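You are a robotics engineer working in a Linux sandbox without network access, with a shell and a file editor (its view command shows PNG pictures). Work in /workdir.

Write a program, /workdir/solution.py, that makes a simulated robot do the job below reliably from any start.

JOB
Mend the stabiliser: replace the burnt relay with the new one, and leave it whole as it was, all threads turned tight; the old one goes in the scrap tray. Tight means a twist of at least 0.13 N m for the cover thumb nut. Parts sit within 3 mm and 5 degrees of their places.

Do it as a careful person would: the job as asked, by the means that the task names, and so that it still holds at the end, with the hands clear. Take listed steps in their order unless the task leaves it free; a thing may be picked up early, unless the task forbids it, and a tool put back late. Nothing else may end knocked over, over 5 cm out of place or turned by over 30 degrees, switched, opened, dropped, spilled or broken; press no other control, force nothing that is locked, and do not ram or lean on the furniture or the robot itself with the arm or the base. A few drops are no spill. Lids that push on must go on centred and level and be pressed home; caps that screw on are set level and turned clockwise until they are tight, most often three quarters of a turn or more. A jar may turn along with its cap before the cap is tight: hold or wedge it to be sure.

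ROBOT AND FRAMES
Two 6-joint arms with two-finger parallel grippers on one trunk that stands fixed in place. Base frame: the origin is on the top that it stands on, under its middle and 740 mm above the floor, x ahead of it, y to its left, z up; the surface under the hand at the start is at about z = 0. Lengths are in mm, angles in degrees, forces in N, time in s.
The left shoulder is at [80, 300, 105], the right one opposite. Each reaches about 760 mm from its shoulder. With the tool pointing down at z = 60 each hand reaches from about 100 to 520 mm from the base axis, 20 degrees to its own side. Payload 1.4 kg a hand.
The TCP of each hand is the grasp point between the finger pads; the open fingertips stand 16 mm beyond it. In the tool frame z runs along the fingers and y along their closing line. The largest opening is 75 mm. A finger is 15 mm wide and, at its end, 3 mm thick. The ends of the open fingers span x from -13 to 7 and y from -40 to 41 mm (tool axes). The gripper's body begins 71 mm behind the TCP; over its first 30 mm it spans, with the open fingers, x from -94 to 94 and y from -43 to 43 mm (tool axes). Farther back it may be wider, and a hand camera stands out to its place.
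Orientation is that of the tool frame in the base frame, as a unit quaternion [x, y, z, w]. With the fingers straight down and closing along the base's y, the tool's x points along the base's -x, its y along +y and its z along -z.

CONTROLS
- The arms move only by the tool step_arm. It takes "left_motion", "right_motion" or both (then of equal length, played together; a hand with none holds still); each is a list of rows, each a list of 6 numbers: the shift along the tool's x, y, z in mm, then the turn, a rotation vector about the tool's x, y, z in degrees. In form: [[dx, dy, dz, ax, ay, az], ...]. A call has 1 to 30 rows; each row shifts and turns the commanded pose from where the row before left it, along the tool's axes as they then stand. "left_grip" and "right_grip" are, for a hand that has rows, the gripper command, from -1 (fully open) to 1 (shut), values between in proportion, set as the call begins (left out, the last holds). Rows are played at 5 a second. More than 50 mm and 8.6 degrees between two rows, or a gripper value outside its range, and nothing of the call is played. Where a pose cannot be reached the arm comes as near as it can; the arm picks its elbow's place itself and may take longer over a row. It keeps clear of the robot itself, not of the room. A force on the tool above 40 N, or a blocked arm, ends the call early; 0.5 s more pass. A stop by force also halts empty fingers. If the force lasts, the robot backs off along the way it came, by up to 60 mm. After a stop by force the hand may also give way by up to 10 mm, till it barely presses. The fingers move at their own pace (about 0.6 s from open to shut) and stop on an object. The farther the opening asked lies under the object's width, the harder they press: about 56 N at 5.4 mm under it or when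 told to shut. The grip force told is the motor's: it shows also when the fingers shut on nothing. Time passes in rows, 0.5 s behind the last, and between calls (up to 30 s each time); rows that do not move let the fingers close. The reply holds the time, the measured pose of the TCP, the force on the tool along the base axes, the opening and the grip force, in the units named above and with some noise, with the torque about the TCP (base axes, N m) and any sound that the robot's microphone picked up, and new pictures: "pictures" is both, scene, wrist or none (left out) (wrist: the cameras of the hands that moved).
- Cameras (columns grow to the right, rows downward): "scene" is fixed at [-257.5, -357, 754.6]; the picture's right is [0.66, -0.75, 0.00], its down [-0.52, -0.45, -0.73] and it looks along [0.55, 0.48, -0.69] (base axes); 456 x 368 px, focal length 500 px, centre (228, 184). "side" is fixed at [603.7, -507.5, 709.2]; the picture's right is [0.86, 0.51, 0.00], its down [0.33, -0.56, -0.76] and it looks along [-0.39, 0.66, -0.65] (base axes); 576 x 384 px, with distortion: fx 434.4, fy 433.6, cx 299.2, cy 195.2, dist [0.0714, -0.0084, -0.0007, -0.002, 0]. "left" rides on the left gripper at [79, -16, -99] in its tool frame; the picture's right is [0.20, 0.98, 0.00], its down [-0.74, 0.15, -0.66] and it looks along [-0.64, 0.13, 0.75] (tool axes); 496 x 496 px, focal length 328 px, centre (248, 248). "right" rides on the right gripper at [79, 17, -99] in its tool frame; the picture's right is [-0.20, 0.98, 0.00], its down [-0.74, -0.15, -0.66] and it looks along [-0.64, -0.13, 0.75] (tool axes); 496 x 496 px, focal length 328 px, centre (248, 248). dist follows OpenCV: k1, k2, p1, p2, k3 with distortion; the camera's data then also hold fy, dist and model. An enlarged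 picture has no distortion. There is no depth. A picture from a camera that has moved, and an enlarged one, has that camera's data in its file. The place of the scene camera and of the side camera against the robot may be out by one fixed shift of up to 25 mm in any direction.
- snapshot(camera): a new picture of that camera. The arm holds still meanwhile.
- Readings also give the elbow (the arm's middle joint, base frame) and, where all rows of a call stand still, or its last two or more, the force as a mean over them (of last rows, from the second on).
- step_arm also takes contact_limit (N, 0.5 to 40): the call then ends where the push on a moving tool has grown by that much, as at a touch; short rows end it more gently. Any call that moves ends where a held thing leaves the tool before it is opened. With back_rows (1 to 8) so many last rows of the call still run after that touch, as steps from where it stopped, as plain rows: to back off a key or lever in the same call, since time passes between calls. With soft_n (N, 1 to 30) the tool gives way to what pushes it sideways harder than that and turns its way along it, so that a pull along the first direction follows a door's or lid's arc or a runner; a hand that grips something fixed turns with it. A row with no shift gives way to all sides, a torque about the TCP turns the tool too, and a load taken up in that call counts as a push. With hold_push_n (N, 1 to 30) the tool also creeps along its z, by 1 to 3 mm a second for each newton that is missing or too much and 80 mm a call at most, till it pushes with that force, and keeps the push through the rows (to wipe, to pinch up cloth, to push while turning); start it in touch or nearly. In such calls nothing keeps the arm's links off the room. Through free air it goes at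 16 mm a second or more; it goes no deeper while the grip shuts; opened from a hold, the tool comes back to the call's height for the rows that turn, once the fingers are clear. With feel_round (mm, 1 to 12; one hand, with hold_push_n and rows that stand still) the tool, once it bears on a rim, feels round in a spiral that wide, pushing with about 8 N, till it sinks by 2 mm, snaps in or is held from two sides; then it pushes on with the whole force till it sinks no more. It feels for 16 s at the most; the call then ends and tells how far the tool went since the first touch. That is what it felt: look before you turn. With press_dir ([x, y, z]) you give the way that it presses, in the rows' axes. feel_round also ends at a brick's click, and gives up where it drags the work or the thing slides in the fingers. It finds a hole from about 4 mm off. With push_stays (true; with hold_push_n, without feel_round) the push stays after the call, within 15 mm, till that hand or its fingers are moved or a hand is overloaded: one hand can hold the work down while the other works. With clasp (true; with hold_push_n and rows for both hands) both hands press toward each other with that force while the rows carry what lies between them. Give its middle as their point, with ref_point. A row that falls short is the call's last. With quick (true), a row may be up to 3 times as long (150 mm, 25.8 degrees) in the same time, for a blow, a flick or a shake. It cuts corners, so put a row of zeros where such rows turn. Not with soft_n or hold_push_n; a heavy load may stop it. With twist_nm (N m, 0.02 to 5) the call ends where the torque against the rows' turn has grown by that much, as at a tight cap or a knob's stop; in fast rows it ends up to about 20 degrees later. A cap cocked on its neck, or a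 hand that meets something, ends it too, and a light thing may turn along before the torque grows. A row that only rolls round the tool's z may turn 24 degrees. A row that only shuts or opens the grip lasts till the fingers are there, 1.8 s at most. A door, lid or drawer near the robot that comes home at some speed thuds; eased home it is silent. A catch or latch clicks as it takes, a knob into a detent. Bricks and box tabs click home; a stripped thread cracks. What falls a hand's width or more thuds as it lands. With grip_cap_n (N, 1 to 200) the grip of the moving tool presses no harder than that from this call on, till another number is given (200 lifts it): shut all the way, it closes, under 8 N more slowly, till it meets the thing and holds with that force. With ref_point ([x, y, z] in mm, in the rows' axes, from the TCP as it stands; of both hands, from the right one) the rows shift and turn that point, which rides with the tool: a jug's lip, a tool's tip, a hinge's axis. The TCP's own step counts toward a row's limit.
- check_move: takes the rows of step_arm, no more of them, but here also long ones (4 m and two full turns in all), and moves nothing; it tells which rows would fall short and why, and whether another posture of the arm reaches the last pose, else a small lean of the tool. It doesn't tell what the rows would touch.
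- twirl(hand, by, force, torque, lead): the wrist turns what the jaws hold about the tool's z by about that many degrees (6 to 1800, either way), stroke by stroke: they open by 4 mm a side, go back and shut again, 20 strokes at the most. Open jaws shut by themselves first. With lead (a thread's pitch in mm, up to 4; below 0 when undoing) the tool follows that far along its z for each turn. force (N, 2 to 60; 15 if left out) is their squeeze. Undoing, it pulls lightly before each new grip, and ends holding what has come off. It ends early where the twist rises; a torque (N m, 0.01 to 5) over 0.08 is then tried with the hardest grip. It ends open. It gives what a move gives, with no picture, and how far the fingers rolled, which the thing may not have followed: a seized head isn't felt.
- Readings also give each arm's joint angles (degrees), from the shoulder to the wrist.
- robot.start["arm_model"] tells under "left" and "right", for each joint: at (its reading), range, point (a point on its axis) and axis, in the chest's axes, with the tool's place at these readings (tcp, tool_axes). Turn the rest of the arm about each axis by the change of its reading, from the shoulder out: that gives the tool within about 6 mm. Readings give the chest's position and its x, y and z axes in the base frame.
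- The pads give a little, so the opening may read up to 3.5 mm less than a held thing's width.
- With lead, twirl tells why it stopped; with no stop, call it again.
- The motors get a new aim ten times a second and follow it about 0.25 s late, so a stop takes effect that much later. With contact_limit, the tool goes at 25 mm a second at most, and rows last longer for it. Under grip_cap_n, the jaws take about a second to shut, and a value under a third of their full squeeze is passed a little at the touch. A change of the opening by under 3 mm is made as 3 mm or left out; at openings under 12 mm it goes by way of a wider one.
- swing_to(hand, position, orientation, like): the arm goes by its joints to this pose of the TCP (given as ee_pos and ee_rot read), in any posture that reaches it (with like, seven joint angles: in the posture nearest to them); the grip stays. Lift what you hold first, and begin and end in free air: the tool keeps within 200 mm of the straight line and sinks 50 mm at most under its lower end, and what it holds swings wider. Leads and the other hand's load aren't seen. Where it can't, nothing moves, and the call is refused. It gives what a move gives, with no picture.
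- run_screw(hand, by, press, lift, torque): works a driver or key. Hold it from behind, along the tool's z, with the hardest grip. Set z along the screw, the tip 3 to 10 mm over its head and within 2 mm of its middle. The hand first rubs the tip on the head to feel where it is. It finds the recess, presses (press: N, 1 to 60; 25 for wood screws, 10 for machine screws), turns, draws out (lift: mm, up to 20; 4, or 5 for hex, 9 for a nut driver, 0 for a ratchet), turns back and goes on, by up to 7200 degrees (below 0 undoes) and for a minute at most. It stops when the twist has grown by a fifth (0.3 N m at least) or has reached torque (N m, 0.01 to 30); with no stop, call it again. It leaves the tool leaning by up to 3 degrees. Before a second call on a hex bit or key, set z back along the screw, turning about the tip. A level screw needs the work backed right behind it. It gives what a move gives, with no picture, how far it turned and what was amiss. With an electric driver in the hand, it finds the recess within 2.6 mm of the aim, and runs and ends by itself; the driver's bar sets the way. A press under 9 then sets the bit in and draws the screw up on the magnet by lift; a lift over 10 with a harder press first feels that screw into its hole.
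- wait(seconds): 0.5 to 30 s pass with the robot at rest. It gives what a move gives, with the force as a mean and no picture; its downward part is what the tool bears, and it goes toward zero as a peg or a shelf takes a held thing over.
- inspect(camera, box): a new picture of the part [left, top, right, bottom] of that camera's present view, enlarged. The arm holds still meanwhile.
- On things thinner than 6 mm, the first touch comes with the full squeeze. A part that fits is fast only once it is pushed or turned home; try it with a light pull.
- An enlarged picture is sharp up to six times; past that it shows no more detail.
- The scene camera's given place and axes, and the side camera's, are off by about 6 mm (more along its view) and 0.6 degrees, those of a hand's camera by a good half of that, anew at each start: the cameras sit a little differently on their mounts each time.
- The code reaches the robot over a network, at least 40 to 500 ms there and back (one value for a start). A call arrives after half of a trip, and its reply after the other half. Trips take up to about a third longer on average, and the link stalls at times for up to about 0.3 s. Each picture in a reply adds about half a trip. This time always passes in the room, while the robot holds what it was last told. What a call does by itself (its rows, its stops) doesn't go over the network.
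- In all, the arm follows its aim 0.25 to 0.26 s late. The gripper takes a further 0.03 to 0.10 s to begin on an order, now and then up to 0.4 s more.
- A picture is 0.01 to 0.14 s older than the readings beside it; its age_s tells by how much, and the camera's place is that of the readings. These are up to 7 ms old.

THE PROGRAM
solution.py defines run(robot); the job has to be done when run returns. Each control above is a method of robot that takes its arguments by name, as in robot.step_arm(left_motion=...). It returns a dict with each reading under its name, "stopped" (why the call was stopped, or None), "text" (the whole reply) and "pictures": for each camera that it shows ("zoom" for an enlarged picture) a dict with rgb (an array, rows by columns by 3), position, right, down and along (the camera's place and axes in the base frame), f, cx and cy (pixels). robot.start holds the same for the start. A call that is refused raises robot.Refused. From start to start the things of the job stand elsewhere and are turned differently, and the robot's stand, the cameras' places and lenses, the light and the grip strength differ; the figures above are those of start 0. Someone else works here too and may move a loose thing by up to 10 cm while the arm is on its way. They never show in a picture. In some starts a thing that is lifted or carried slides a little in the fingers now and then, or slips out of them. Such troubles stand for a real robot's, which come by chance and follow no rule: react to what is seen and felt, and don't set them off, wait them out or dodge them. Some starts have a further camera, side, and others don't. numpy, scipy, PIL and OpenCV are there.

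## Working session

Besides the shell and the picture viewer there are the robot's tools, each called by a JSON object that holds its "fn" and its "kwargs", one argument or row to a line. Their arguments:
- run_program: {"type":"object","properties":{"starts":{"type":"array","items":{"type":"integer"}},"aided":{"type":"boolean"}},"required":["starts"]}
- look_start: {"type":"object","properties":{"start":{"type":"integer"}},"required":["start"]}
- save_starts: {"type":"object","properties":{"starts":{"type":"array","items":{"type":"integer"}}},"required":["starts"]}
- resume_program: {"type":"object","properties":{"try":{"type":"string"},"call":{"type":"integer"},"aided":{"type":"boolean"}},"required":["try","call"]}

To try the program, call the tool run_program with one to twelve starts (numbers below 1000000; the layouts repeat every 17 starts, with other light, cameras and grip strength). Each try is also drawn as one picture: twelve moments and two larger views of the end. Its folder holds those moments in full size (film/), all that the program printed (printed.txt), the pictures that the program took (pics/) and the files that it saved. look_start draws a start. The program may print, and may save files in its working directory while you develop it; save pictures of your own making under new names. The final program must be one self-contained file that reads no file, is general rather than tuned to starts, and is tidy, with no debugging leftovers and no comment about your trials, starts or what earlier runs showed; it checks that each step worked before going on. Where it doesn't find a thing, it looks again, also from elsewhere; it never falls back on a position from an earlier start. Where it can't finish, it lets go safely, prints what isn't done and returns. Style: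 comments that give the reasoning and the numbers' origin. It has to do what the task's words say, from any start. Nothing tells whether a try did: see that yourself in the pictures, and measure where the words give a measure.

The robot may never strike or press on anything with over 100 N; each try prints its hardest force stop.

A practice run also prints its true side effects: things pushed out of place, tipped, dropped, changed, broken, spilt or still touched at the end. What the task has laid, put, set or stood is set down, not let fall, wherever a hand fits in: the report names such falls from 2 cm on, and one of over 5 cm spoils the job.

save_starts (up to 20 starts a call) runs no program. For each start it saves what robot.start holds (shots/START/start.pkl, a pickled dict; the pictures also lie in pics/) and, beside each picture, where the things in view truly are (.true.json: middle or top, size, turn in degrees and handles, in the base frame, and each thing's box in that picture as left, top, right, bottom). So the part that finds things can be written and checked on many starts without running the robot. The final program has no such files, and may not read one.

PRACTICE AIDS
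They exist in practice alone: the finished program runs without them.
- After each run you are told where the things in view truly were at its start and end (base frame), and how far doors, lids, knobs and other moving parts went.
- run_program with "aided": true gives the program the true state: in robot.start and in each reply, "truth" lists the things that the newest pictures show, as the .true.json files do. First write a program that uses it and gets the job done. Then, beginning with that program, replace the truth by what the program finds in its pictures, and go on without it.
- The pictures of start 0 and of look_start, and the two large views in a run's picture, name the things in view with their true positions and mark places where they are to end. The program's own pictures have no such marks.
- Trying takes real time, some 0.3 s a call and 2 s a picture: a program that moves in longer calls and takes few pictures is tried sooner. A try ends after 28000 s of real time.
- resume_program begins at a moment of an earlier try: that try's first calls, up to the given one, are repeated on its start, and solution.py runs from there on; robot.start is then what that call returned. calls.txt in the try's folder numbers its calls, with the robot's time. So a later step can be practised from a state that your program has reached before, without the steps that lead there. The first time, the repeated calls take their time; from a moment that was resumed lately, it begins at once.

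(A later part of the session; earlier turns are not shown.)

View /workdir/v/a.png

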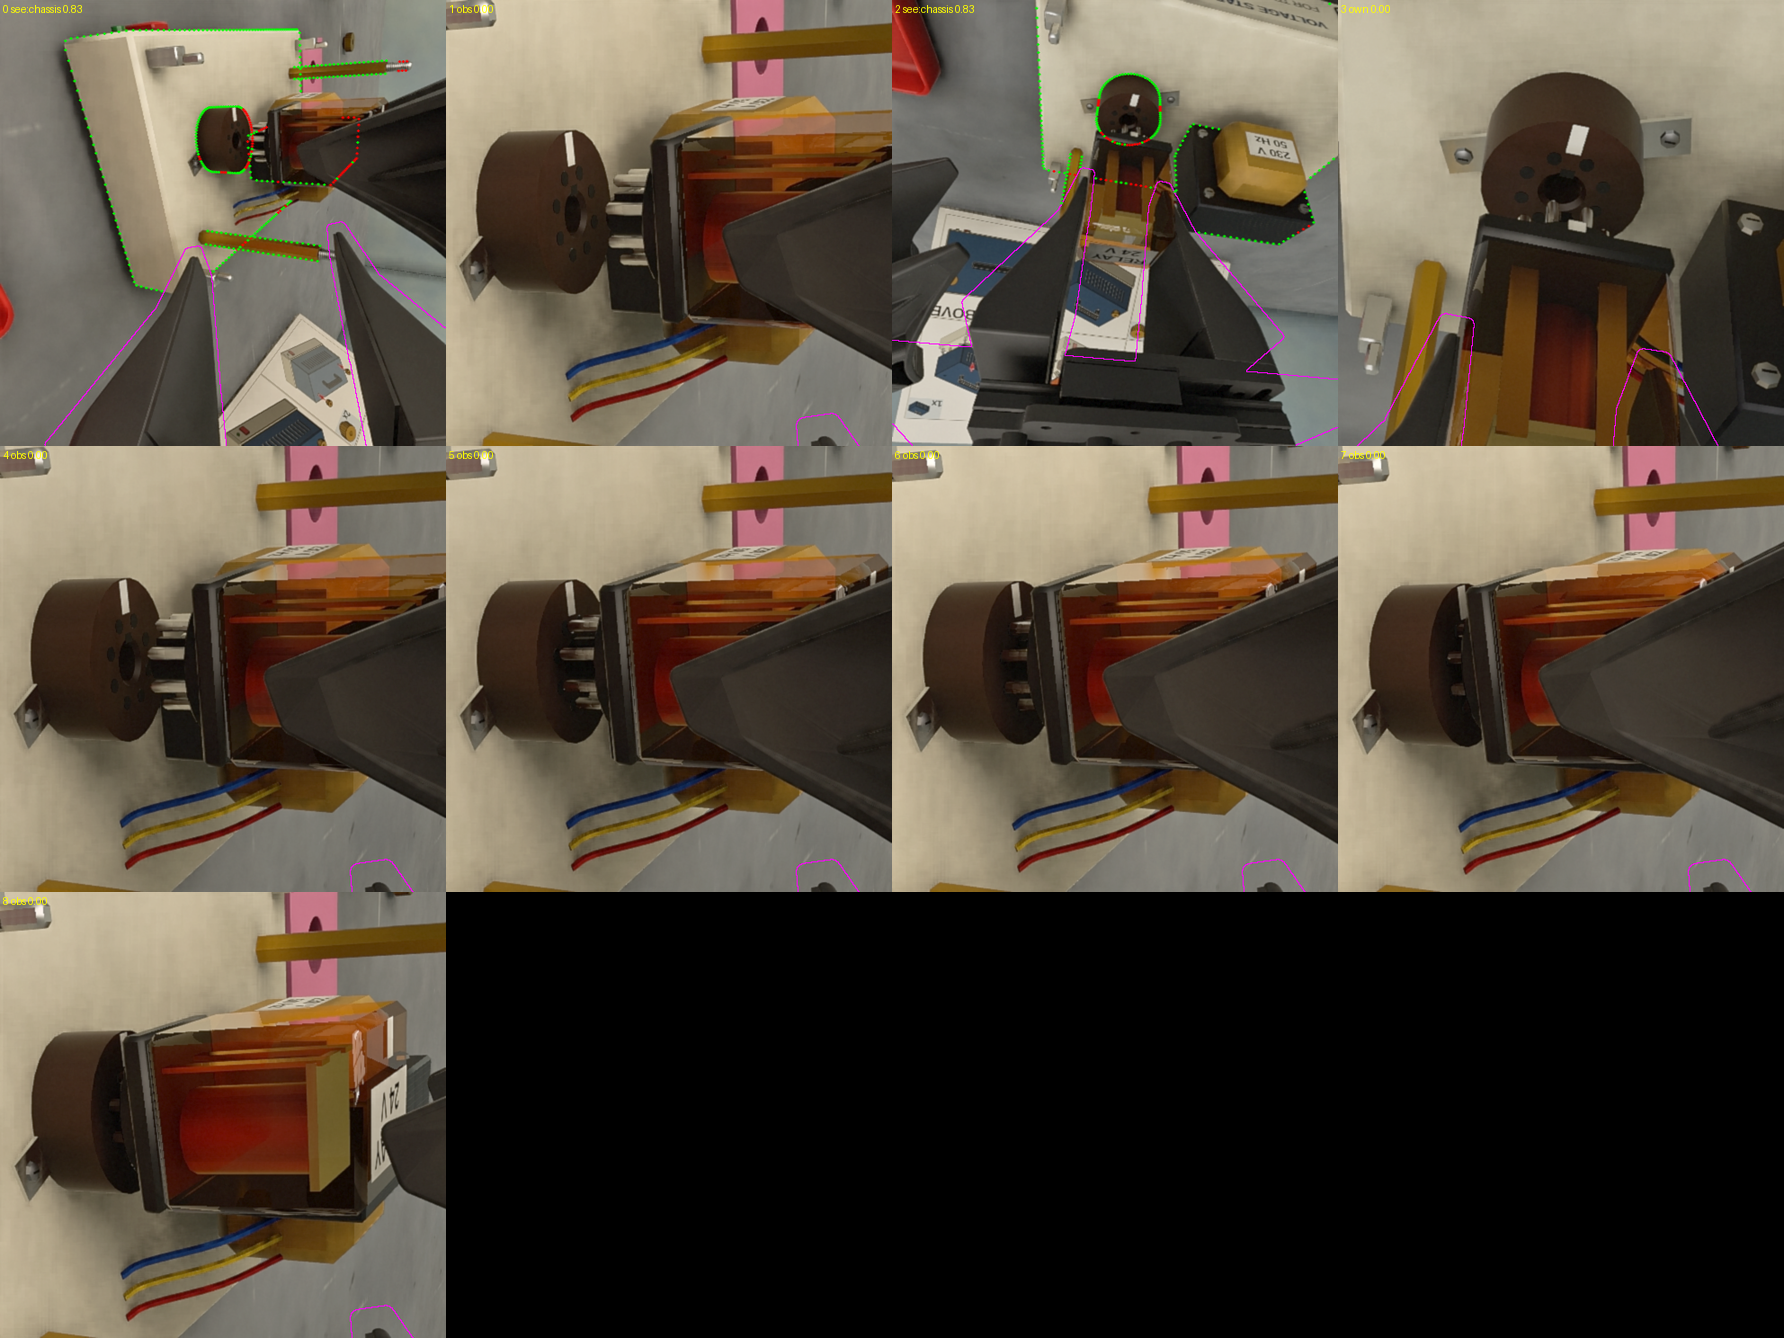

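```bash
cd /workdir && ls && wc -l src/*.py x/*.py && cat mk.sh && cat src/a_geom.py src/b_vision.py
```

```text
M.pkl
__pycache__
cal.pkl
dev.py
finger.pkl
kin.py
mk.sh
mont.py
off.py
old
pics
relayviews.pkl
runs
shots
solution.py
src
start0
t1.py
t10.py
t11.py
t12.py
t13.py
t14.py
t15.py
t16.py
t17.py
t18.py
t19.py
t2.pkl
t2.py
t20.py
t21.py
t22.py
t23.py
t24.py
t25.py
t26.py
t27.py
t28.py
t3.py
t4.py
t5.py
t6.py
t7.py
t8.py
t9.py
v
viz.py
x
   94 src/a_geom.py
  257 src/b_vision.py
  130 src/c_shapes.py
   69 src/d_chain.py
   78 src/e_room.py
  333 src/f_arm.py
  169 src/g_hands.py
   87 src/k_relay.py
   24 src/z_dbg.py
   39 x/common.py
   18 x/e1.py
   26 x/e10.py
   14 x/e11.py
   12 x/e12.py
   20 x/e13.py
   31 x/e2.py
   37 x/e3.py
   29 x/e4.py
   34 x/e5.py
   19 x/e6.py
   19 x/e7.py
    5 x/e8.py
   23 x/e9.py
  105 x/j1.py
   20 x/j2.py
   47 x/lib0.py
 1739 total
#!/bin/bash
cd /workdir; cat src/[a-y]_*.py src/z_dbg.py "$@" > solution.py; python3 -m py_compile solution.py
import cv2
import numpy as np
from scipy import ndimage
from scipy.optimize import least_squares
from scipy.spatial.transform import Rotation

# ---------------------------------------------------------------- geometry
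# Poses are 4 x 4 matrices, lengths are in mm and angles in degrees. Most of these helpers also
# take whole arrays, so that thousands of poses can be weighed at once.

EX, EY, EZ = np.eye(3)
norm, inv = np.linalg.norm, np.linalg.inv


def unit(v):
    v = np.asarray(v, float)
    return v / (norm(v, axis=-1, keepdims=True) + 1e-12)


def vector(x=0.0, y=0.0, z=0.0):
    return np.stack(np.broadcast_arrays(x, y, z), -1).astype(float)


def grid(*axes):
    """Every combination of the values, as one flat array for each axis."""
    return [a.ravel().astype(float) for a in np.meshgrid(*axes, indexing="ij")]


def turn(v):
    v = np.radians(np.asarray(v, float))
    return Rotation.from_rotvec(v.reshape(-1, 3)).as_matrix().reshape(v.shape + (3,))


def rotvec(R):
    R = np.asarray(R)[..., :3, :3]
    return np.degrees(Rotation.from_matrix(R.reshape(-1, 3, 3)).as_rotvec()).reshape(R.shape[:-1])


def pose(p=(0, 0, 0), R=np.eye(3)):
    p, R = np.asarray(p, float), np.asarray(R)[..., :3, :3]
    T = np.zeros(np.broadcast_shapes(p.shape[:-1], R.shape[:-2]) + (4, 4))
    T[..., :3, :3], T[..., :3, 3], T[..., 3, 3] = R, p, 1
    return T


def place(T):
    return T[..., :3, 3]


def shift(x=0.0, y=0.0, z=0.0):
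    return pose(vector(x, y, z))


def spin(x=0.0, y=0.0, z=0.0):
    return pose(R=turn(vector(x, y, z)))


def screw(d):
    """The pose with the shift d[:3] and the rotation vector d[3:]."""
    d = np.asarray(d, float)
    return pose(d[..., :3], turn(d[..., 3:]))


def unscrew(T):
    return np.concatenate([place(T), rotvec(T)], -1)


def carry(T, X):
    X = np.asarray(X, float)
    return X @ np.swapaxes(T[..., :3, :3], -1, -2) + (T[..., None, :3, 3] if X.ndim > 1 else place(T))


def heading(v):
    return np.degrees(np.arctan2(v[..., 1], v[..., 0]))


def bearing(angle):
    return vector(np.cos(np.radians(angle)), np.sin(np.radians(angle)))


def wrap(angle, period=360.0):
    return (angle + period / 2) % period - period / 2


def between(a, b):
    return np.degrees(np.arccos(np.clip((unit(a) * unit(b)).sum(-1), -1, 1)))


def corners(low, high, bevel=0.0):
    """The corners of a box; with bevel, those of a box whose edges are cut back by that much."""
    middle, half = np.add(high, low) / 2, np.subtract(high, low) / 2
    signs = vector(*grid(*[(-1, 1)] * 3))
    return np.vstack([middle + signs * (half - bevel * (1 - axis)) for axis in np.eye(3)[:3 if bevel else 1]])


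# ------------------------------------------------------- pictures and edges

class View:
    """A picture with its pinhole camera; T takes camera axes to the base frame."""

    def __init__(self, picture):
        self.rgb = cv2.GaussianBlur(picture["rgb"].astype(np.float32), (0, 0), 0.6)
        self.h, self.w = self.rgb.shape[:2]
        self.f = picture["f"]
        # The given centre counts from the picture's corner, numpy from the first pixel's middle.
        self.c = np.array([picture["cx"], picture["cy"]]) - 0.5
        if picture.get("dist") is not None:
            K = np.array([[self.f, 0, self.c[0]], [0, picture.get("fy", self.f), self.c[1]], [0, 0, 1]])
            square = K.copy()
            square[1, 1] = self.f
            self.rgb = cv2.undistort(self.rgb, K, np.array(picture["dist"], float), None, square)
        axes = np.array([picture["right"], picture["down"], picture["along"]], float).T
        self.T = pose(picture["position"], Rotation.from_matrix(axes).as_matrix())
        self.hidden = np.zeros((self.h, self.w), np.uint8)

    def pixel(self, Xc):
        return Xc[..., :2] / np.maximum(Xc[..., 2:], 1e-3) * self.f + self.c

    def project(self, X):
        return self.pixel(carry(inv(self.T), X))

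    def ray(self, uv):
        d = (np.asarray(uv, float) - self.c) / self.f
        return np.concatenate([d, np.ones(d.shape[:-1] + (1,))], -1) @ self.T[:3, :3].T

    def on_level(self, uv, z):
        d = self.ray(uv)
        return self.T[:3, 3] + d * ((z - self.T[2, 3]) / np.minimum(d[..., 2:], -1e-6))

    def shows(self, uv, margin=2):
        u, v = uv[..., 0], uv[..., 1]
        ok = (u > margin) & (v > margin) & (u < self.w - 1 - margin) & (v < self.h - 1 - margin)
        return ok & (self.hidden[np.clip(v, 0, self.h - 1).astype(int), np.clip(u, 0, self.w - 1).astype(int)] == 0)

    def hide(self, X):
        """Marks what lies within the outline of the points X, or within a third of a degree of it."""
        outline = cv2.convexHull(np.int32(np.clip(self.project(X), -5000, 5000)))
        cv2.fillConvexPoly(self.hidden, outline, 1)
        cv2.polylines(self.hidden, [outline], True, 1, 2 * int(self.f / 164) + 1)

    def colour(self, uv):
        uv = np.asarray(uv, np.float32)
        flat = uv.reshape(-1, uv.shape[-2], 2) if uv.ndim > 2 else uv.reshape(-1, 1, 2)
        out = cv2.remap(self.rgb, flat[..., 0], flat[..., 1], cv2.INTER_LINEAR, borderMode=cv2.BORDER_REPLICATE)
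        return out.reshape(uv.shape[:-1] + (3,))


# What an edge's inner side has more of than its outer side, as weights on the logarithms of red,
# green and blue. Ratios of colours don't change with the light's strength or the camera's cast.
ANY = (0.0, 0.0, 0.0)
BLUE = (-0.9, 0.0, 0.9)
YELLOW = (0.7, 0.2, -0.9)
RED = (1.2, -1.2, 0.0)
DARK = (-0.4, -0.4, -0.4)
LIGHT = (0.4, 0.4, 0.4)


def edge(points, tangents, inward, cue=ANY, weight=1.0):
    """Edge samples as rows: place, direction, a way to the inner side, colour cue, weight."""
    n = len(points)
    columns = [points, unit(tangents), inward, cue]
    return np.c_[tuple(np.broadcast_to(c, (n, 3)) for c in columns) + (np.full(n, weight),)]


def line(a, b, inward=EZ, cue=ANY, weight=1.0, step=4.0):
    a, b = np.asarray(a, float), np.asarray(b, float)
    n = max(2, int(norm(b - a) / step))
    return edge(a + np.outer((np.arange(n) + 0.5) / n, b - a), b - a, inward, cue, weight)


def ring(centre, radius, cue=ANY, weight=1.0, n=24, towards=None):
    """A level circle, or its half that lies towards the given direction."""
    a = np.arange(n) * 2 * np.pi / n
    out = np.c_[np.cos(a), np.sin(a), np.zeros(n)]
    if towards is not None:
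        out = out[out @ unit([towards[0], towards[1], 0]) > 0.15]
    return edge(centre + radius * out, np.cross(EZ, out), -out, cue, weight)


def rod(eye, centre, radius, low, high, cue=ANY, weight=1.0, step=3.0):
    """The two outlines of an upright cylinder."""
    gap = np.r_[eye[:2] - centre[:2], 0]
    angle = np.degrees(np.arccos(min(1.0, radius / max(norm(gap), 1e-6))))
    sides = [bearing(heading(gap) + s * angle) for s in (-1, 1)]
    foot = np.r_[centre[:2], 0]
    return np.vstack([line(foot + radius * s + low * EZ, foot + radius * s + high * EZ, -s, cue, weight, step)
                      for s in sides])


def block(eye, low, high, cue=ANY, weight=1.0, crease=0.5, step=4.0, skip=()):
    """The edges of a box that show from eye: outlines with the cue, creases with none.
    skip names faces, as (axis, 0 or 1), whose edges are left out."""
    corner = np.array([low, high], float)
    faces = [(a, s) for a in range(3) for s in (0, 1)]
    seen = {(a, s): (eye[a] - corner[s, a]) * (2 * s - 1) > 0 for a, s in faces}
    rows = [np.zeros((0, 13))]
    for f in faces:
        for g in faces:
            if f[0] < g[0] and (seen[f] or seen[g]) and f not in skip and g not in skip:
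                ends = corner.copy()
                ends[:, f[0]], ends[:, g[0]] = corner[f[1], f[0]], corner[g[1], g[0]]
                inward = np.eye(3)[f[0]] * (1 - 2 * f[1]) + np.eye(3)[g[0]] * (1 - 2 * g[1])
                if seen[f] != seen[g]:
                    rows.append(line(*ends, inward, cue, weight, step))
                elif crease:
                    rows.append(line(*ends, inward, ANY, weight * crease, step))
    return np.vstack(rows)


def drum(centre, radius, low, high):
    """Points around both ends of an upright cylinder."""
    angle, z = grid(np.arange(0, 360, 10), (low, high))
    return centre + radius * bearing(angle) + vector(z=z)


def outline(eye, points, cue=ANY, weight=1.0, step=4.0):
    """The outline, as seen from eye, of the convex body that has these corners."""
    middle = points.mean(0)
    flat = (points - eye) @ np.linalg.svd((middle - eye)[None])[2].T
    loop = points[cv2.convexHull(np.float32(1000 * flat[:, 1:] / flat[:, :1]), returnPoints=False).ravel()]
    sides = np.roll(loop, -1, 0) - loop
    run = np.r_[0, np.cumsum(norm(sides, axis=1))]
    at = np.arange(step / 2, run[-1], step)
    k = np.searchsorted(run, at) - 1
    samples = loop[k] + unit(sides[k]) * (at - run[k])[:, None]
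    return edge(samples, sides[k], middle - samples, cue, weight)


def blocked(points, eye, boxes):
    """Which of the points have one of the boxes (low, high) in their line of sight."""
    d = eye - points[:, None]
    d = np.where(abs(d) < 1e-9, 1e-9, d)
    low, high = np.array(boxes, float).transpose(1, 0, 2)
    a, b = (low + 0.2 - points[:, None]) / d, (high - 0.2 - points[:, None]) / d
    enter, leave = np.minimum(a, b).max(2), np.maximum(a, b).min(2)
    return ((enter < leave) & (leave > 0) & (enter < 1)).any(1)


def unhidden(edges, eye, *boxes):
    return edges[~blocked(edges[:, :3], eye, boxes)]


def apart(edges, eye, *boxes):
    """The samples that have none of the boxes before them or behind them."""
    edges = unhidden(edges, eye, *boxes)
    return unhidden(edges, 2 * edges[:, None, :3] - eye, *boxes)


def edge_profiles(view, T, edges, reach):
    """For an object at T in camera axes: how much each sample's surroundings look like its edge,
    up to reach pixels to either side, and how the sample moves with a screw of the object."""
    X = carry(T, edges[:, :3])
    uv = view.pixel(X)
    along = view.pixel(X + 0.01 * edges[:, 3:6] @ T[:3, :3].T) - uv
    keep = (X[:, 2] > 20) & view.shows(uv) & (norm(along, axis=1) * X[:, 2] > 0.002 * view.f)
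    edges, X, uv, along = edges[keep], X[keep], uv[keep], unit(along[keep])
    if not len(edges):
        return None
    normal = along[:, ::-1] * [1, -1]
    inward = view.pixel(X + 0.01 * edges[:, 6:9] @ T[:3, :3].T) - uv
    normal *= np.where((normal * inward).sum(1) < 0, -1, 1)[:, None]
    at = uv[:, None] + np.arange(-reach - 1, reach + 2)[None, :, None] * normal[:, None]
    strip = sum(view.colour(at + k * along[:, None]) for k in (-1.5, 0, 1.5)) / 3
    slope = (strip[:, 2:] - strip[:, :-2]) / 2
    # Adding 12 grey levels keeps the grain of dark parts from counting as contrast.
    contrast = slope / (ndimage.uniform_filter1d(strip, 7, axis=1)[:, 1:-1] + 12)
    cue = edges[:, None, 9:12]
    score = np.where(cue.any(2), (contrast * cue).sum(2), np.sqrt((contrast ** 2).mean(2)))
    score = np.maximum(score, 0) * view.shows(at[:, 1:-1], 1)
    g = np.c_[normal, -(normal * X[:, :2]).sum(1) / X[:, 2]] * (view.f / X[:, 2:]) @ T[:3, :3]
    J = np.c_[g, np.cross(edges[:, :3], g) * np.pi / 180]
    return score, norm(slope, axis=2), J, edges[:, 12], uv, normal


def edge_offsets(score, steep, gate):
    """The best edge near each sample: its offset in pixels and how far it can be trusted."""
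    n, width = score.shape
    rows, offsets = np.arange(n), np.arange(width) - width // 2
    strength = score / (score + 0.05)
    peak = np.zeros_like(score, bool)
    peak[:, 2:-2] = (score[:, 2:-2] >= score[:, 1:-3]) & (score[:, 2:-2] > score[:, 3:-1])
    merit = peak * strength * np.exp(-0.5 * (offsets / gate) ** 2)
    k = np.clip(merit.argmax(1), 2, width - 3)
    trust = np.where((merit.max(1) > 0) & (score[rows, k] > 0.012), strength[rows, k], 0.0)
    # The place comes from the plain slope, which doesn't lean to the darker side as contrast does.
    k = k - 1 + np.stack([steep[rows, k + i] for i in (-1, 0, 1)], 1).argmax(1)
    a, b, c = (steep[rows, k + i] for i in (-1, 0, 1))
    return offsets[k] + np.clip(0.5 * (a - c) / np.minimum(a - 2 * b + c, -1e-6), -0.7, 0.7), trust


class Fit:
    """An object's pose T with the share of its edges that were found there (quality), their
    number, and the covariance of a screw applied in the object's own axes."""

    def __init__(self, T, quality=0.0, count=0, cov=None):
        self.T, self.quality, self.count, self.cov = T, quality, count, cov


def fit_edges(views, shape, T, spread, search=True):
    """Moves the pose T until the edges shape(eye) lie on edges in the views.
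    spread holds the pose's uncertainty: six standard deviations, or their covariance."""
    spread = np.asarray(spread, float)
    cov = np.diag(spread ** 2) if spread.ndim == 1 else spread
    root = np.linalg.cholesky(cov + 1e-8 * np.eye(6))
    start = T

    def gather(reach):
        parts = []
        for view in views:
            local = inv(view.T) @ T
            parts.append(edge_profiles(view, local, shape(inv(local)[:3, 3]), reach))
        parts = [p for p in parts if p is not None]
        return [np.concatenate(c) for c in zip(*parts)] if parts else None

    found = gather(6)
    if found is None:
        return Fit(T)
    if search:
        # The offsets are nearly linear in the screw, so thousands of poses can be scored by
        # looking up profiles taken once. The profiles get sharper as the swarm contracts.
        rng = np.random.default_rng(0)
        reach = int(np.clip(3 * np.median(norm(found[2] @ root, axis=1)) + 6, 8, 110))
        score, _, J, weight = gather(reach)[:4]
        strength, A, rows = score / (score + 0.05), J @ root, np.arange(len(J))[:, None]
        swarm = rng.normal(size=(3000, 6)) * 1.2
        for blur in np.geomspace(max(reach / 9, 1.5), 1.0, 9):
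            ramp = np.exp(-0.5 * (np.arange(-int(3 * blur), int(3 * blur) + 1) / blur) ** 2)
            near = np.exp(ndimage.grey_dilation(np.log(strength + 1e-3), structure=np.log(ramp)[None]))
            near[:, [0, -1]] = 0.15
            index = np.clip(np.rint(A @ swarm.T) + reach, 0, 2 * reach).astype(int)
            merit = weight @ near[rows, index] / weight.sum() - 0.003 * (swarm ** 2).sum(1)
            elite = swarm[np.argsort(-merit)[:40]]
            jitter = np.linalg.cholesky(inv(A.T @ A / len(A) / (0.55 * blur) ** 2 + 4 * np.eye(6)))
            swarm = np.vstack([elite, np.repeat(elite, 30, 0) + rng.normal(size=(1200, 6)) @ jitter.T])
        T = T @ screw(root @ elite[0])
    for gate in (4.0, 3.0, 2.0, 1.5, 1.5):
        found = gather(10)
        if found is None:
            return Fit(T)
        score, steep, J, weight = found[:4]
        offset, trust = edge_offsets(score, steep, gate)
        prior, step = inv(root @ root.T), np.zeros(6)
        for _ in range(5):
            # Neighbouring samples err alike, so each counts as if it were good to 1 pixel only.
            w = weight * trust / (1 + ((offset - J @ step) / (0.4 * gate)) ** 2) ** 2
            H = J.T @ (w[:, None] * J) + prior
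            step = np.linalg.solve(H, J.T @ (w * offset) - prior @ unscrew(inv(start) @ T))
        T = T @ screw(step)
    good = (trust > 0) & (abs(offset - J @ step) < 1.2)
    return Fit(T, weight[good].sum() / weight.sum(), int(good.sum()), inv(H))
```

```bash
cd /workdir && cat src/c_shapes.py src/d_chain.py src/e_room.py
```

```text
# ------------------------------------------------------------------ shapes
# Sizes were measured by fitting these outlines to many pictures. The stabiliser's frame lies on
# the table under its middle; x points from its front panel to its back, y along its length.

COVER_BOX = ((-60.9, -93, 45.6), (60.9, 93, 122))
HANDLE_BOX = ((-5.5, -39, 141), (5.5, 39, 151))
STUDS = (vector(-36, 72), vector(36, -72))
COVER_TOP, STUD_TOP, NUT_HEIGHT, NUT_RADIUS = 122.0, 133.0, 13.0, 11.2
NUT_BOXES = (((-10, -10, 0), (10, 10, NUT_HEIGHT)),)
CHASSIS_BOX = ((-64, -96, 6), (64, 96, 46))
CORE_BOX = ((-6.6, -6.7, 46), (22.6, 58.5, 103.4))
COIL_BOX = ((-24, 8, 54), (40, 44, 94))
SOCKET, SOCKET_RADIUS, SOCKET_TOP = vector(-12, -46), 17.0, 62.0
# A relay's frame lies in the underside of its square flange; z leads away from the pins, and the
# key faces -x. Pressed home, it is turned like the stabiliser.
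SEAT = pose(SOCKET + 66 * EZ)
RELAY_MIDDLE, RELAY_TOP, PIN_TIP = 15.2, 48.4, -17.9
RELAY_BOXES = (((-17.5, -17.5, 0), (17.5, 17.5, RELAY_TOP)), ((-10, -10, PIN_TIP), (10, 10, 0)))
HOLDER_BOX = ((-30, -30, 0), (30, 30, 20))
TRAY_BOX = ((-50, -60, 0), (50, 60, 25))


def cover_shape(eye, nuts=()):
    rows = [block(eye, *COVER_BOX, BLUE, 1, 0.4, step=5)]
    rows += [ring(STUDS[i] + (COVER_TOP + NUT_HEIGHT - 0.15) * EZ, NUT_RADIUS, YELLOW) for i in nuts]
    handle = block(eye, *HANDLE_BOX, np.negative(BLUE), 0.5, 0, step=5)
    return np.vstack([unhidden(np.vstack(rows), eye, HANDLE_BOX), handle])


def chassis_shape(eye):
    socket = drum(SOCKET, SOCKET_RADIUS, 46, SOCKET_TOP)
    studs = [rod(eye, s, 3.9, 48, 118, YELLOW) for s in STUDS] + [rod(eye, s, 2.7, 124, 131, LIGHT, 1, 2) for s in STUDS]
    rows = np.vstack([outline(eye, corners(*CHASSIS_BOX, 2), ANY), outline(eye, socket, DARK, 1, 1.5), *studs])
    core = outline(eye, corners(*CORE_BOX, 1), DARK, 0.7)
    return unhidden(np.vstack([unhidden(rows, eye, CORE_BOX), core]), eye, COIL_BOX)


def relay_shape(eye, new=True):
    """The new relay has a clear amber case with a red coil in it, the burnt one a dark case.
    Flange, boss and spigot are all black, so their edges show only against other things."""
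    flange_box, case_box = ((-17.4, -17.4, 0), (17.4, 17.4, 4.4)), ((-17.5, -17.5, 4.4), RELAY_BOXES[0][1])
    plug_boxes = ((-14.5, -8, -4), (14.5, 8, 0)), ((-8, -14.5, -4), (8, 14.5, 0)), RELAY_BOXES[1]
    case = outline(eye, corners(*RELAY_BOXES[0], 1.9), YELLOW if new else DARK, 1, 2)
    flange = outline(eye, corners(*flange_box, 0.6), DARK, 1, 2)
    boss = outline(eye, drum(0, 14.7, -3.9, 0), DARK, 1, 2)
    spigot = outline(eye, drum(0, 3.7, PIN_TIP, -4), DARK, 1, 1.2)
    rows = [unhidden(case[case[:, 2] > 6], eye, flange_box), unhidden(flange[flange[:, 2] >= 2], eye, case_box),
            apart(unhidden(flange[flange[:, 2] < 2], eye, case_box), eye, *plug_boxes),
            apart(np.vstack([boss[boss[:, 2] < -0.3], spigot[spigot[:, 2] < -15]]), eye, flange_box, case_box)]
    if new:
        rows.append(unhidden(rod(eye, 4 * EX, 8.8, 10, 32, RED, 0.5, 2), eye, flange_box))
    return np.vstack(rows)


def burnt_shape(eye):
    return relay_shape(eye, False)


def holder_shape(eye):
    return np.vstack([outline(eye, corners(*HOLDER_BOX), RED, 1, 3), ring(20 * EZ, 11, DARK)])


def tray_shape(eye):
    return outline(eye, np.vstack([drum(vector(41 * x, 51 * y), 9, 0, 25) for x in (-1, 1) for y in (-1, 1)]), RED)


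def nut_shape(eye):
    """A thumb nut, with the origin in the middle of its underside."""
    return np.vstack([outline(eye, drum(0, NUT_RADIUS, 4, NUT_HEIGHT - 0.15), YELLOW, 1, 1.5),
                      ring(NUT_HEIGHT * EZ, 3.0, DARK, 0.7, 12)])


NUTS = ("first nut", "second nut")
SHAPES = {"chassis": chassis_shape, "cover": cover_shape, "first nut": nut_shape, "second nut": nut_shape,
          "new relay": relay_shape, "burnt relay": burnt_shape, "holder": holder_shape, "tray": tray_shape}
# What the hands have to keep clear of.
BOXES = {
    "chassis": [((-67, -96, 0), (64, 96, 46)), CORE_BOX, COIL_BOX, (SOCKET + [-16, -16, 46], SOCKET + [16, 16, 62])]
    + [(stud + [-3.5, -3.5, 46], stud + [3.5, 3.5, STUD_TOP]) for stud in STUDS]
    + [(post + [-4, -4, 46], post + [4, 4, 73]) for post in vector(*grid((-54, 54), (-86, 86)))],
    "cover": [COVER_BOX, ((-6, -40, 122), (6, 40, 152))],
    "first nut": NUT_BOXES,
    "second nut": NUT_BOXES,
    "new relay": RELAY_BOXES,
    "burnt relay": RELAY_BOXES,
    "holder": [HOLDER_BOX],
    "tray": [((-50, -60, 0), (50, 60, 4)), ((-50, -60, 0), (-46, 60, 25)), ((46, -60, 0), (50, 60, 25)),
             ((-50, -60, 0), (50, -56, 25)), ((-50, 56, 0), (50, 60, 25))],
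}

# The fingers' outlines as the left hand's camera sees them (the right hand is its mirror image):
# which finger, whether the edge is its back, and the two ends as x, way out from the pad, z.
FINGER_EDGES = (
    (-1, True, (5.48, 2.75, 15.85), (5.47, 7.16, -8.82)),
    (-1, True, (5.77, 6.35, -8.81), (5.7, 24.55, -52.14)),
    (-1, False, (-4.68, -0.91, 15.08), (-57.56, 2.64, -39.87)),
    (1, True, (5.86, 3.3, 12.45), (5.84, 8.75, -17.3)),
    (1, True, (6.08, 9.79, -17.29), (5.66, 22.49, -46.64)),
    (1, False, (-5.57, -0.48, 15.27), (-51.94, 2.43, -35.44)),
    (1, False, (7.16, 0.16, 15.61), (-4.59, 0.13, 15.84)),
)
# Hulls that hide things from the camera: a finger (as above) and the rail that carries both.
FINGER_HULLS = (
    ((7.3, -1, 17.5), (-6, -1, 17.5), (7.3, 3.5, 17.5), (-6, 3.5, 17.5), (7.3, 9, -13), (7.3, -1, -13), (-31, 0, -13)),
    ((7.3, 8, -11), (7.3, -1, -11), (-29, 0, -11), (7.3, 28, -55), (7.3, 0, -55), (-73, 2, -55), (-73, 28, -55)),
)
RAIL_BOX = ((-90, -60, -74), (14, 60, -70))
# Balls (x, y, z, radius) that fill a finger, and the rest of the hand with its camera.
FINGER_BALLS = ((5, 1.5, 14, 2.5), (-3, 1.5, 14, 2.5), (4, 3, 0, 4), (-14, 3, 0, 4.5), (2, 5, -15, 7), (-24, 5, -15, 8),
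                (-1, 8, -32, 11), (-20, 8, -32, 11), (-38, 8, -32, 12), (-6, 12, -54, 17), (-33, 12, -54, 17),
                (-58, 12, -54, 17), (-80, 12, -59, 17))
HAND_BALLS = np.array([(x, y, -86, 24) for x in (-8, -44, -80) for y in (-40, 0, 40)]
                      + [(-44, 0, -125, 42), (84, -16, -106, 25), (50, -14, -116, 15), (15, -10, -126, 15)], float)


def finger_points(points, finger, opening, mirror):
    points = np.array(points, float)
    points[:, 1] = mirror * finger * (points[:, 1] + opening / 2)
    return points


def finger_shape(opening, mirror):
    rows = []
    for finger, back, a, b in FINGER_EDGES:
        a, b = finger_points([a, b], finger, opening, mirror)
        inward = mirror * finger * (-EY if back else EY)
        rows.append(line(a + 0.1 * (b - a), b - 0.1 * (b - a), inward, DARK, 1, 1.5 if b[2] > -20 else 3))
    return np.vstack(rows)


# -------------------------------------------------------------- kinematics

def tool_pose(p, yaw, tilt=0.0, roll=0.0):
    """Fingers down at p, tipped by tilt towards the heading yaw and rolled about themselves."""
    return pose(p) @ spin(z=yaw) @ spin(y=180 - np.asarray(tilt)) @ spin(z=roll)


class Chain:
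    """An arm's geometry: a turret, three joints that pitch, one that swings the hand sideways and
    one that rolls it. The last two axes meet in the wrist, so the joints can be solved directly."""

    def __init__(self, start, side):
        model = start["arm_model"][side]
        self.joints = [i for i, (low, high) in enumerate(model["range"]) if high > low]
        chest = pose(start["chest position"], np.array(start["chest axes"]).T)
        self.home = np.array(model["at"])[self.joints]
        self.low, self.high = np.array(model["range"])[self.joints].T
        self.points = points = carry(chest, np.array(model["point"])[self.joints])
        self.axes = axes = unit(np.array(model["axis"])[self.joints] @ chest[:3, :3].T)
        self.tool = chest @ pose(model["tcp"], turn(rotvec(np.array(model["tool_axes"]).T)))
        self.base = points[0] * [1, 1, 0]
        self.twists = np.zeros((6, 4, 4))
        self.twists[:, :3, :3] = np.cross(np.eye(3), axes[:, None])
        self.twists[:, :3, 3] = np.cross(points, axes)
        self.wrist = points[5] + axes[5] * ((points[4] - points[5]) @ axes[5])
        self.lengths = norm(np.diff([*points[1:4], self.wrist], axis=0), axis=1)
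        self.signs = np.sign([axes[0, 2], 1, 1, 1, axes[4] @ np.cross(self.tool[:3, 2], axes[3]),
                              axes[5] @ self.tool[:3, 2]])
        self.offsets = self.home - self.signs * self.angles(self.tool)[0]

    def links(self, q):
        """What the joint angles q do to each link, from where it is in the model's own posture."""
        a = np.radians(q - self.home)[..., None, None]
        steps = np.eye(4) + np.sin(a) * self.twists + (1 - np.cos(a)) * (self.twists @ self.twists)
        links = [steps[..., 0, :, :]]
        for j in range(1, 6):
            links.append(links[-1] @ steps[..., j, :, :])
        return links

    def forward(self, q):
        return self.links(q)[5] @ self.tool

    def angles(self, T):
        """The six angles of the posture with the elbow up, and by how many mm the arm is too short."""
        wrist, z = carry(T @ inv(self.tool), self.wrist), T[..., :3, 2]
        yaw = heading(wrist - self.base)
        out, across = bearing(yaw), bearing(yaw + 90)
        swing = np.arcsin(np.clip((z * across).sum(-1), -1, 1))
        pitch = np.arctan2((z * out).sum(-1), z[..., 2]) % (2 * np.pi)
        upper, fore, last = self.lengths
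        r = norm((wrist - self.base)[..., :2], axis=-1) - last * np.sin(pitch)
        r = r - norm((self.points[1] - self.base)[:2])
        h = wrist[..., 2] - last * np.cos(pitch) - self.points[1, 2]
        span = np.hypot(r, h)
        elbow = np.arccos(np.clip((span ** 2 - upper ** 2 - fore ** 2) / (2 * upper * fore), -1, 1))
        shoulder = np.arctan2(r, h) - np.arctan2(fore * np.sin(elbow), upper + fore * np.cos(elbow))
        roll = np.arctan2((T[..., :3, 0] * across).sum(-1), (T[..., :3, 1] * across).sum(-1))
        angles = np.degrees([shoulder, elbow, pitch - shoulder - elbow, swing, roll])
        return np.stack([yaw, *angles], -1), np.maximum(span - upper - fore, 0)

    def backward(self, T):
        angles, short = self.angles(T)
        return self.offsets + self.signs * angles, short

    def slack(self, q):
        """How many degrees the joint nearest to its end stop has left."""
        return np.minimum(q - self.low, self.high - q).min(-1)


# --------------------------------------------------------------- obstacles

class Stuck(Exception):
    """A step that can't be finished; the text tells what went wrong."""


def beads(a, b, first, last, n):
    """n balls (x, y, z, radius) from a to b, their radius going from first to last."""
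    return np.linspace([*a, first], [*b, last], n)


def balls_of(boxes, size):
    """Balls of about that radius which together fill the boxes."""
    out = []
    for low, high in boxes:
        extent = np.subtract(high, low)
        radius = min(size, extent.min() / 2)
        axes = [np.linspace(a + radius, b - radius, int(np.ceil((b - a - 2 * radius) / (1.5 * size))) + 1)
                for a, b in zip(low, high)]
        centres = vector(*grid(*axes))
        out.append(np.c_[centres, np.full(len(centres), 1.25 * radius)])
    return np.vstack(out)


def carry_balls(T, balls):
    centres = carry(T, balls[:, :3])
    return np.concatenate([centres, np.broadcast_to(balls[:, 3:], centres.shape[:-1] + (1,))], -1)


def ball_gap(a, b):
    """The least gap between two sets of balls."""
    A, B = a[..., :3], b[..., :3]
    square = (A ** 2).sum(-1)[..., None] + (B ** 2).sum(-1)[..., None, :] - 2 * A @ np.swapaxes(B, -1, -2)
    return (np.sqrt(np.maximum(square, 0)) - a[..., 3:] - b[..., None, :, 3]).min((-1, -2))


class Room:
    """What stands on the table, by name: each thing is a pose and some boxes in its own axes."""

    def __init__(self):
        self.things, self.arms = {}, []

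    def __getitem__(self, name):
        return self.things[name][0]

    def __contains__(self, name):
        return name in self.things

    def put(self, name, T, boxes=None):
        self.things[name] = (T, np.array(BOXES[name] if boxes is None else boxes, float))

    def take(self, name):
        self.things.pop(name, None)

    def gap(self, balls, skip=()):
        """The least gap between the balls and any thing; below 0 where they meet."""
        gap = np.full(balls.shape[:-1], np.inf) if "table" in skip else balls[..., 2].copy()
        for name, (T, boxes) in self.things.items():
            if name not in skip:
                X = carry(inv(T), balls[..., :3])
                for low, high in boxes:
                    x, y, z = (np.maximum(low[k] - X[..., k], X[..., k] - high[k]) for k in range(3))
                    outside = np.sqrt(np.maximum(x, 0) ** 2 + np.maximum(y, 0) ** 2 + np.maximum(z, 0) ** 2)
                    gap = np.minimum(gap, outside + np.minimum(np.maximum(np.maximum(x, y), z), 0))
        return (gap - balls[..., 3]).min(-1)


    def unhidden(self, shape, T, skip=()):
        """The shape of a thing at T without the edges that other things hide."""
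        def visible(eye):
            edges = shape(eye)
            for name, (other, boxes) in self.things.items():
                if name not in skip and len(edges):
                    local = inv(other) @ T
                    edges = edges[~blocked(carry(local, edges[:, :3]), carry(local, eye), boxes)]
            return edges
        return visible
```

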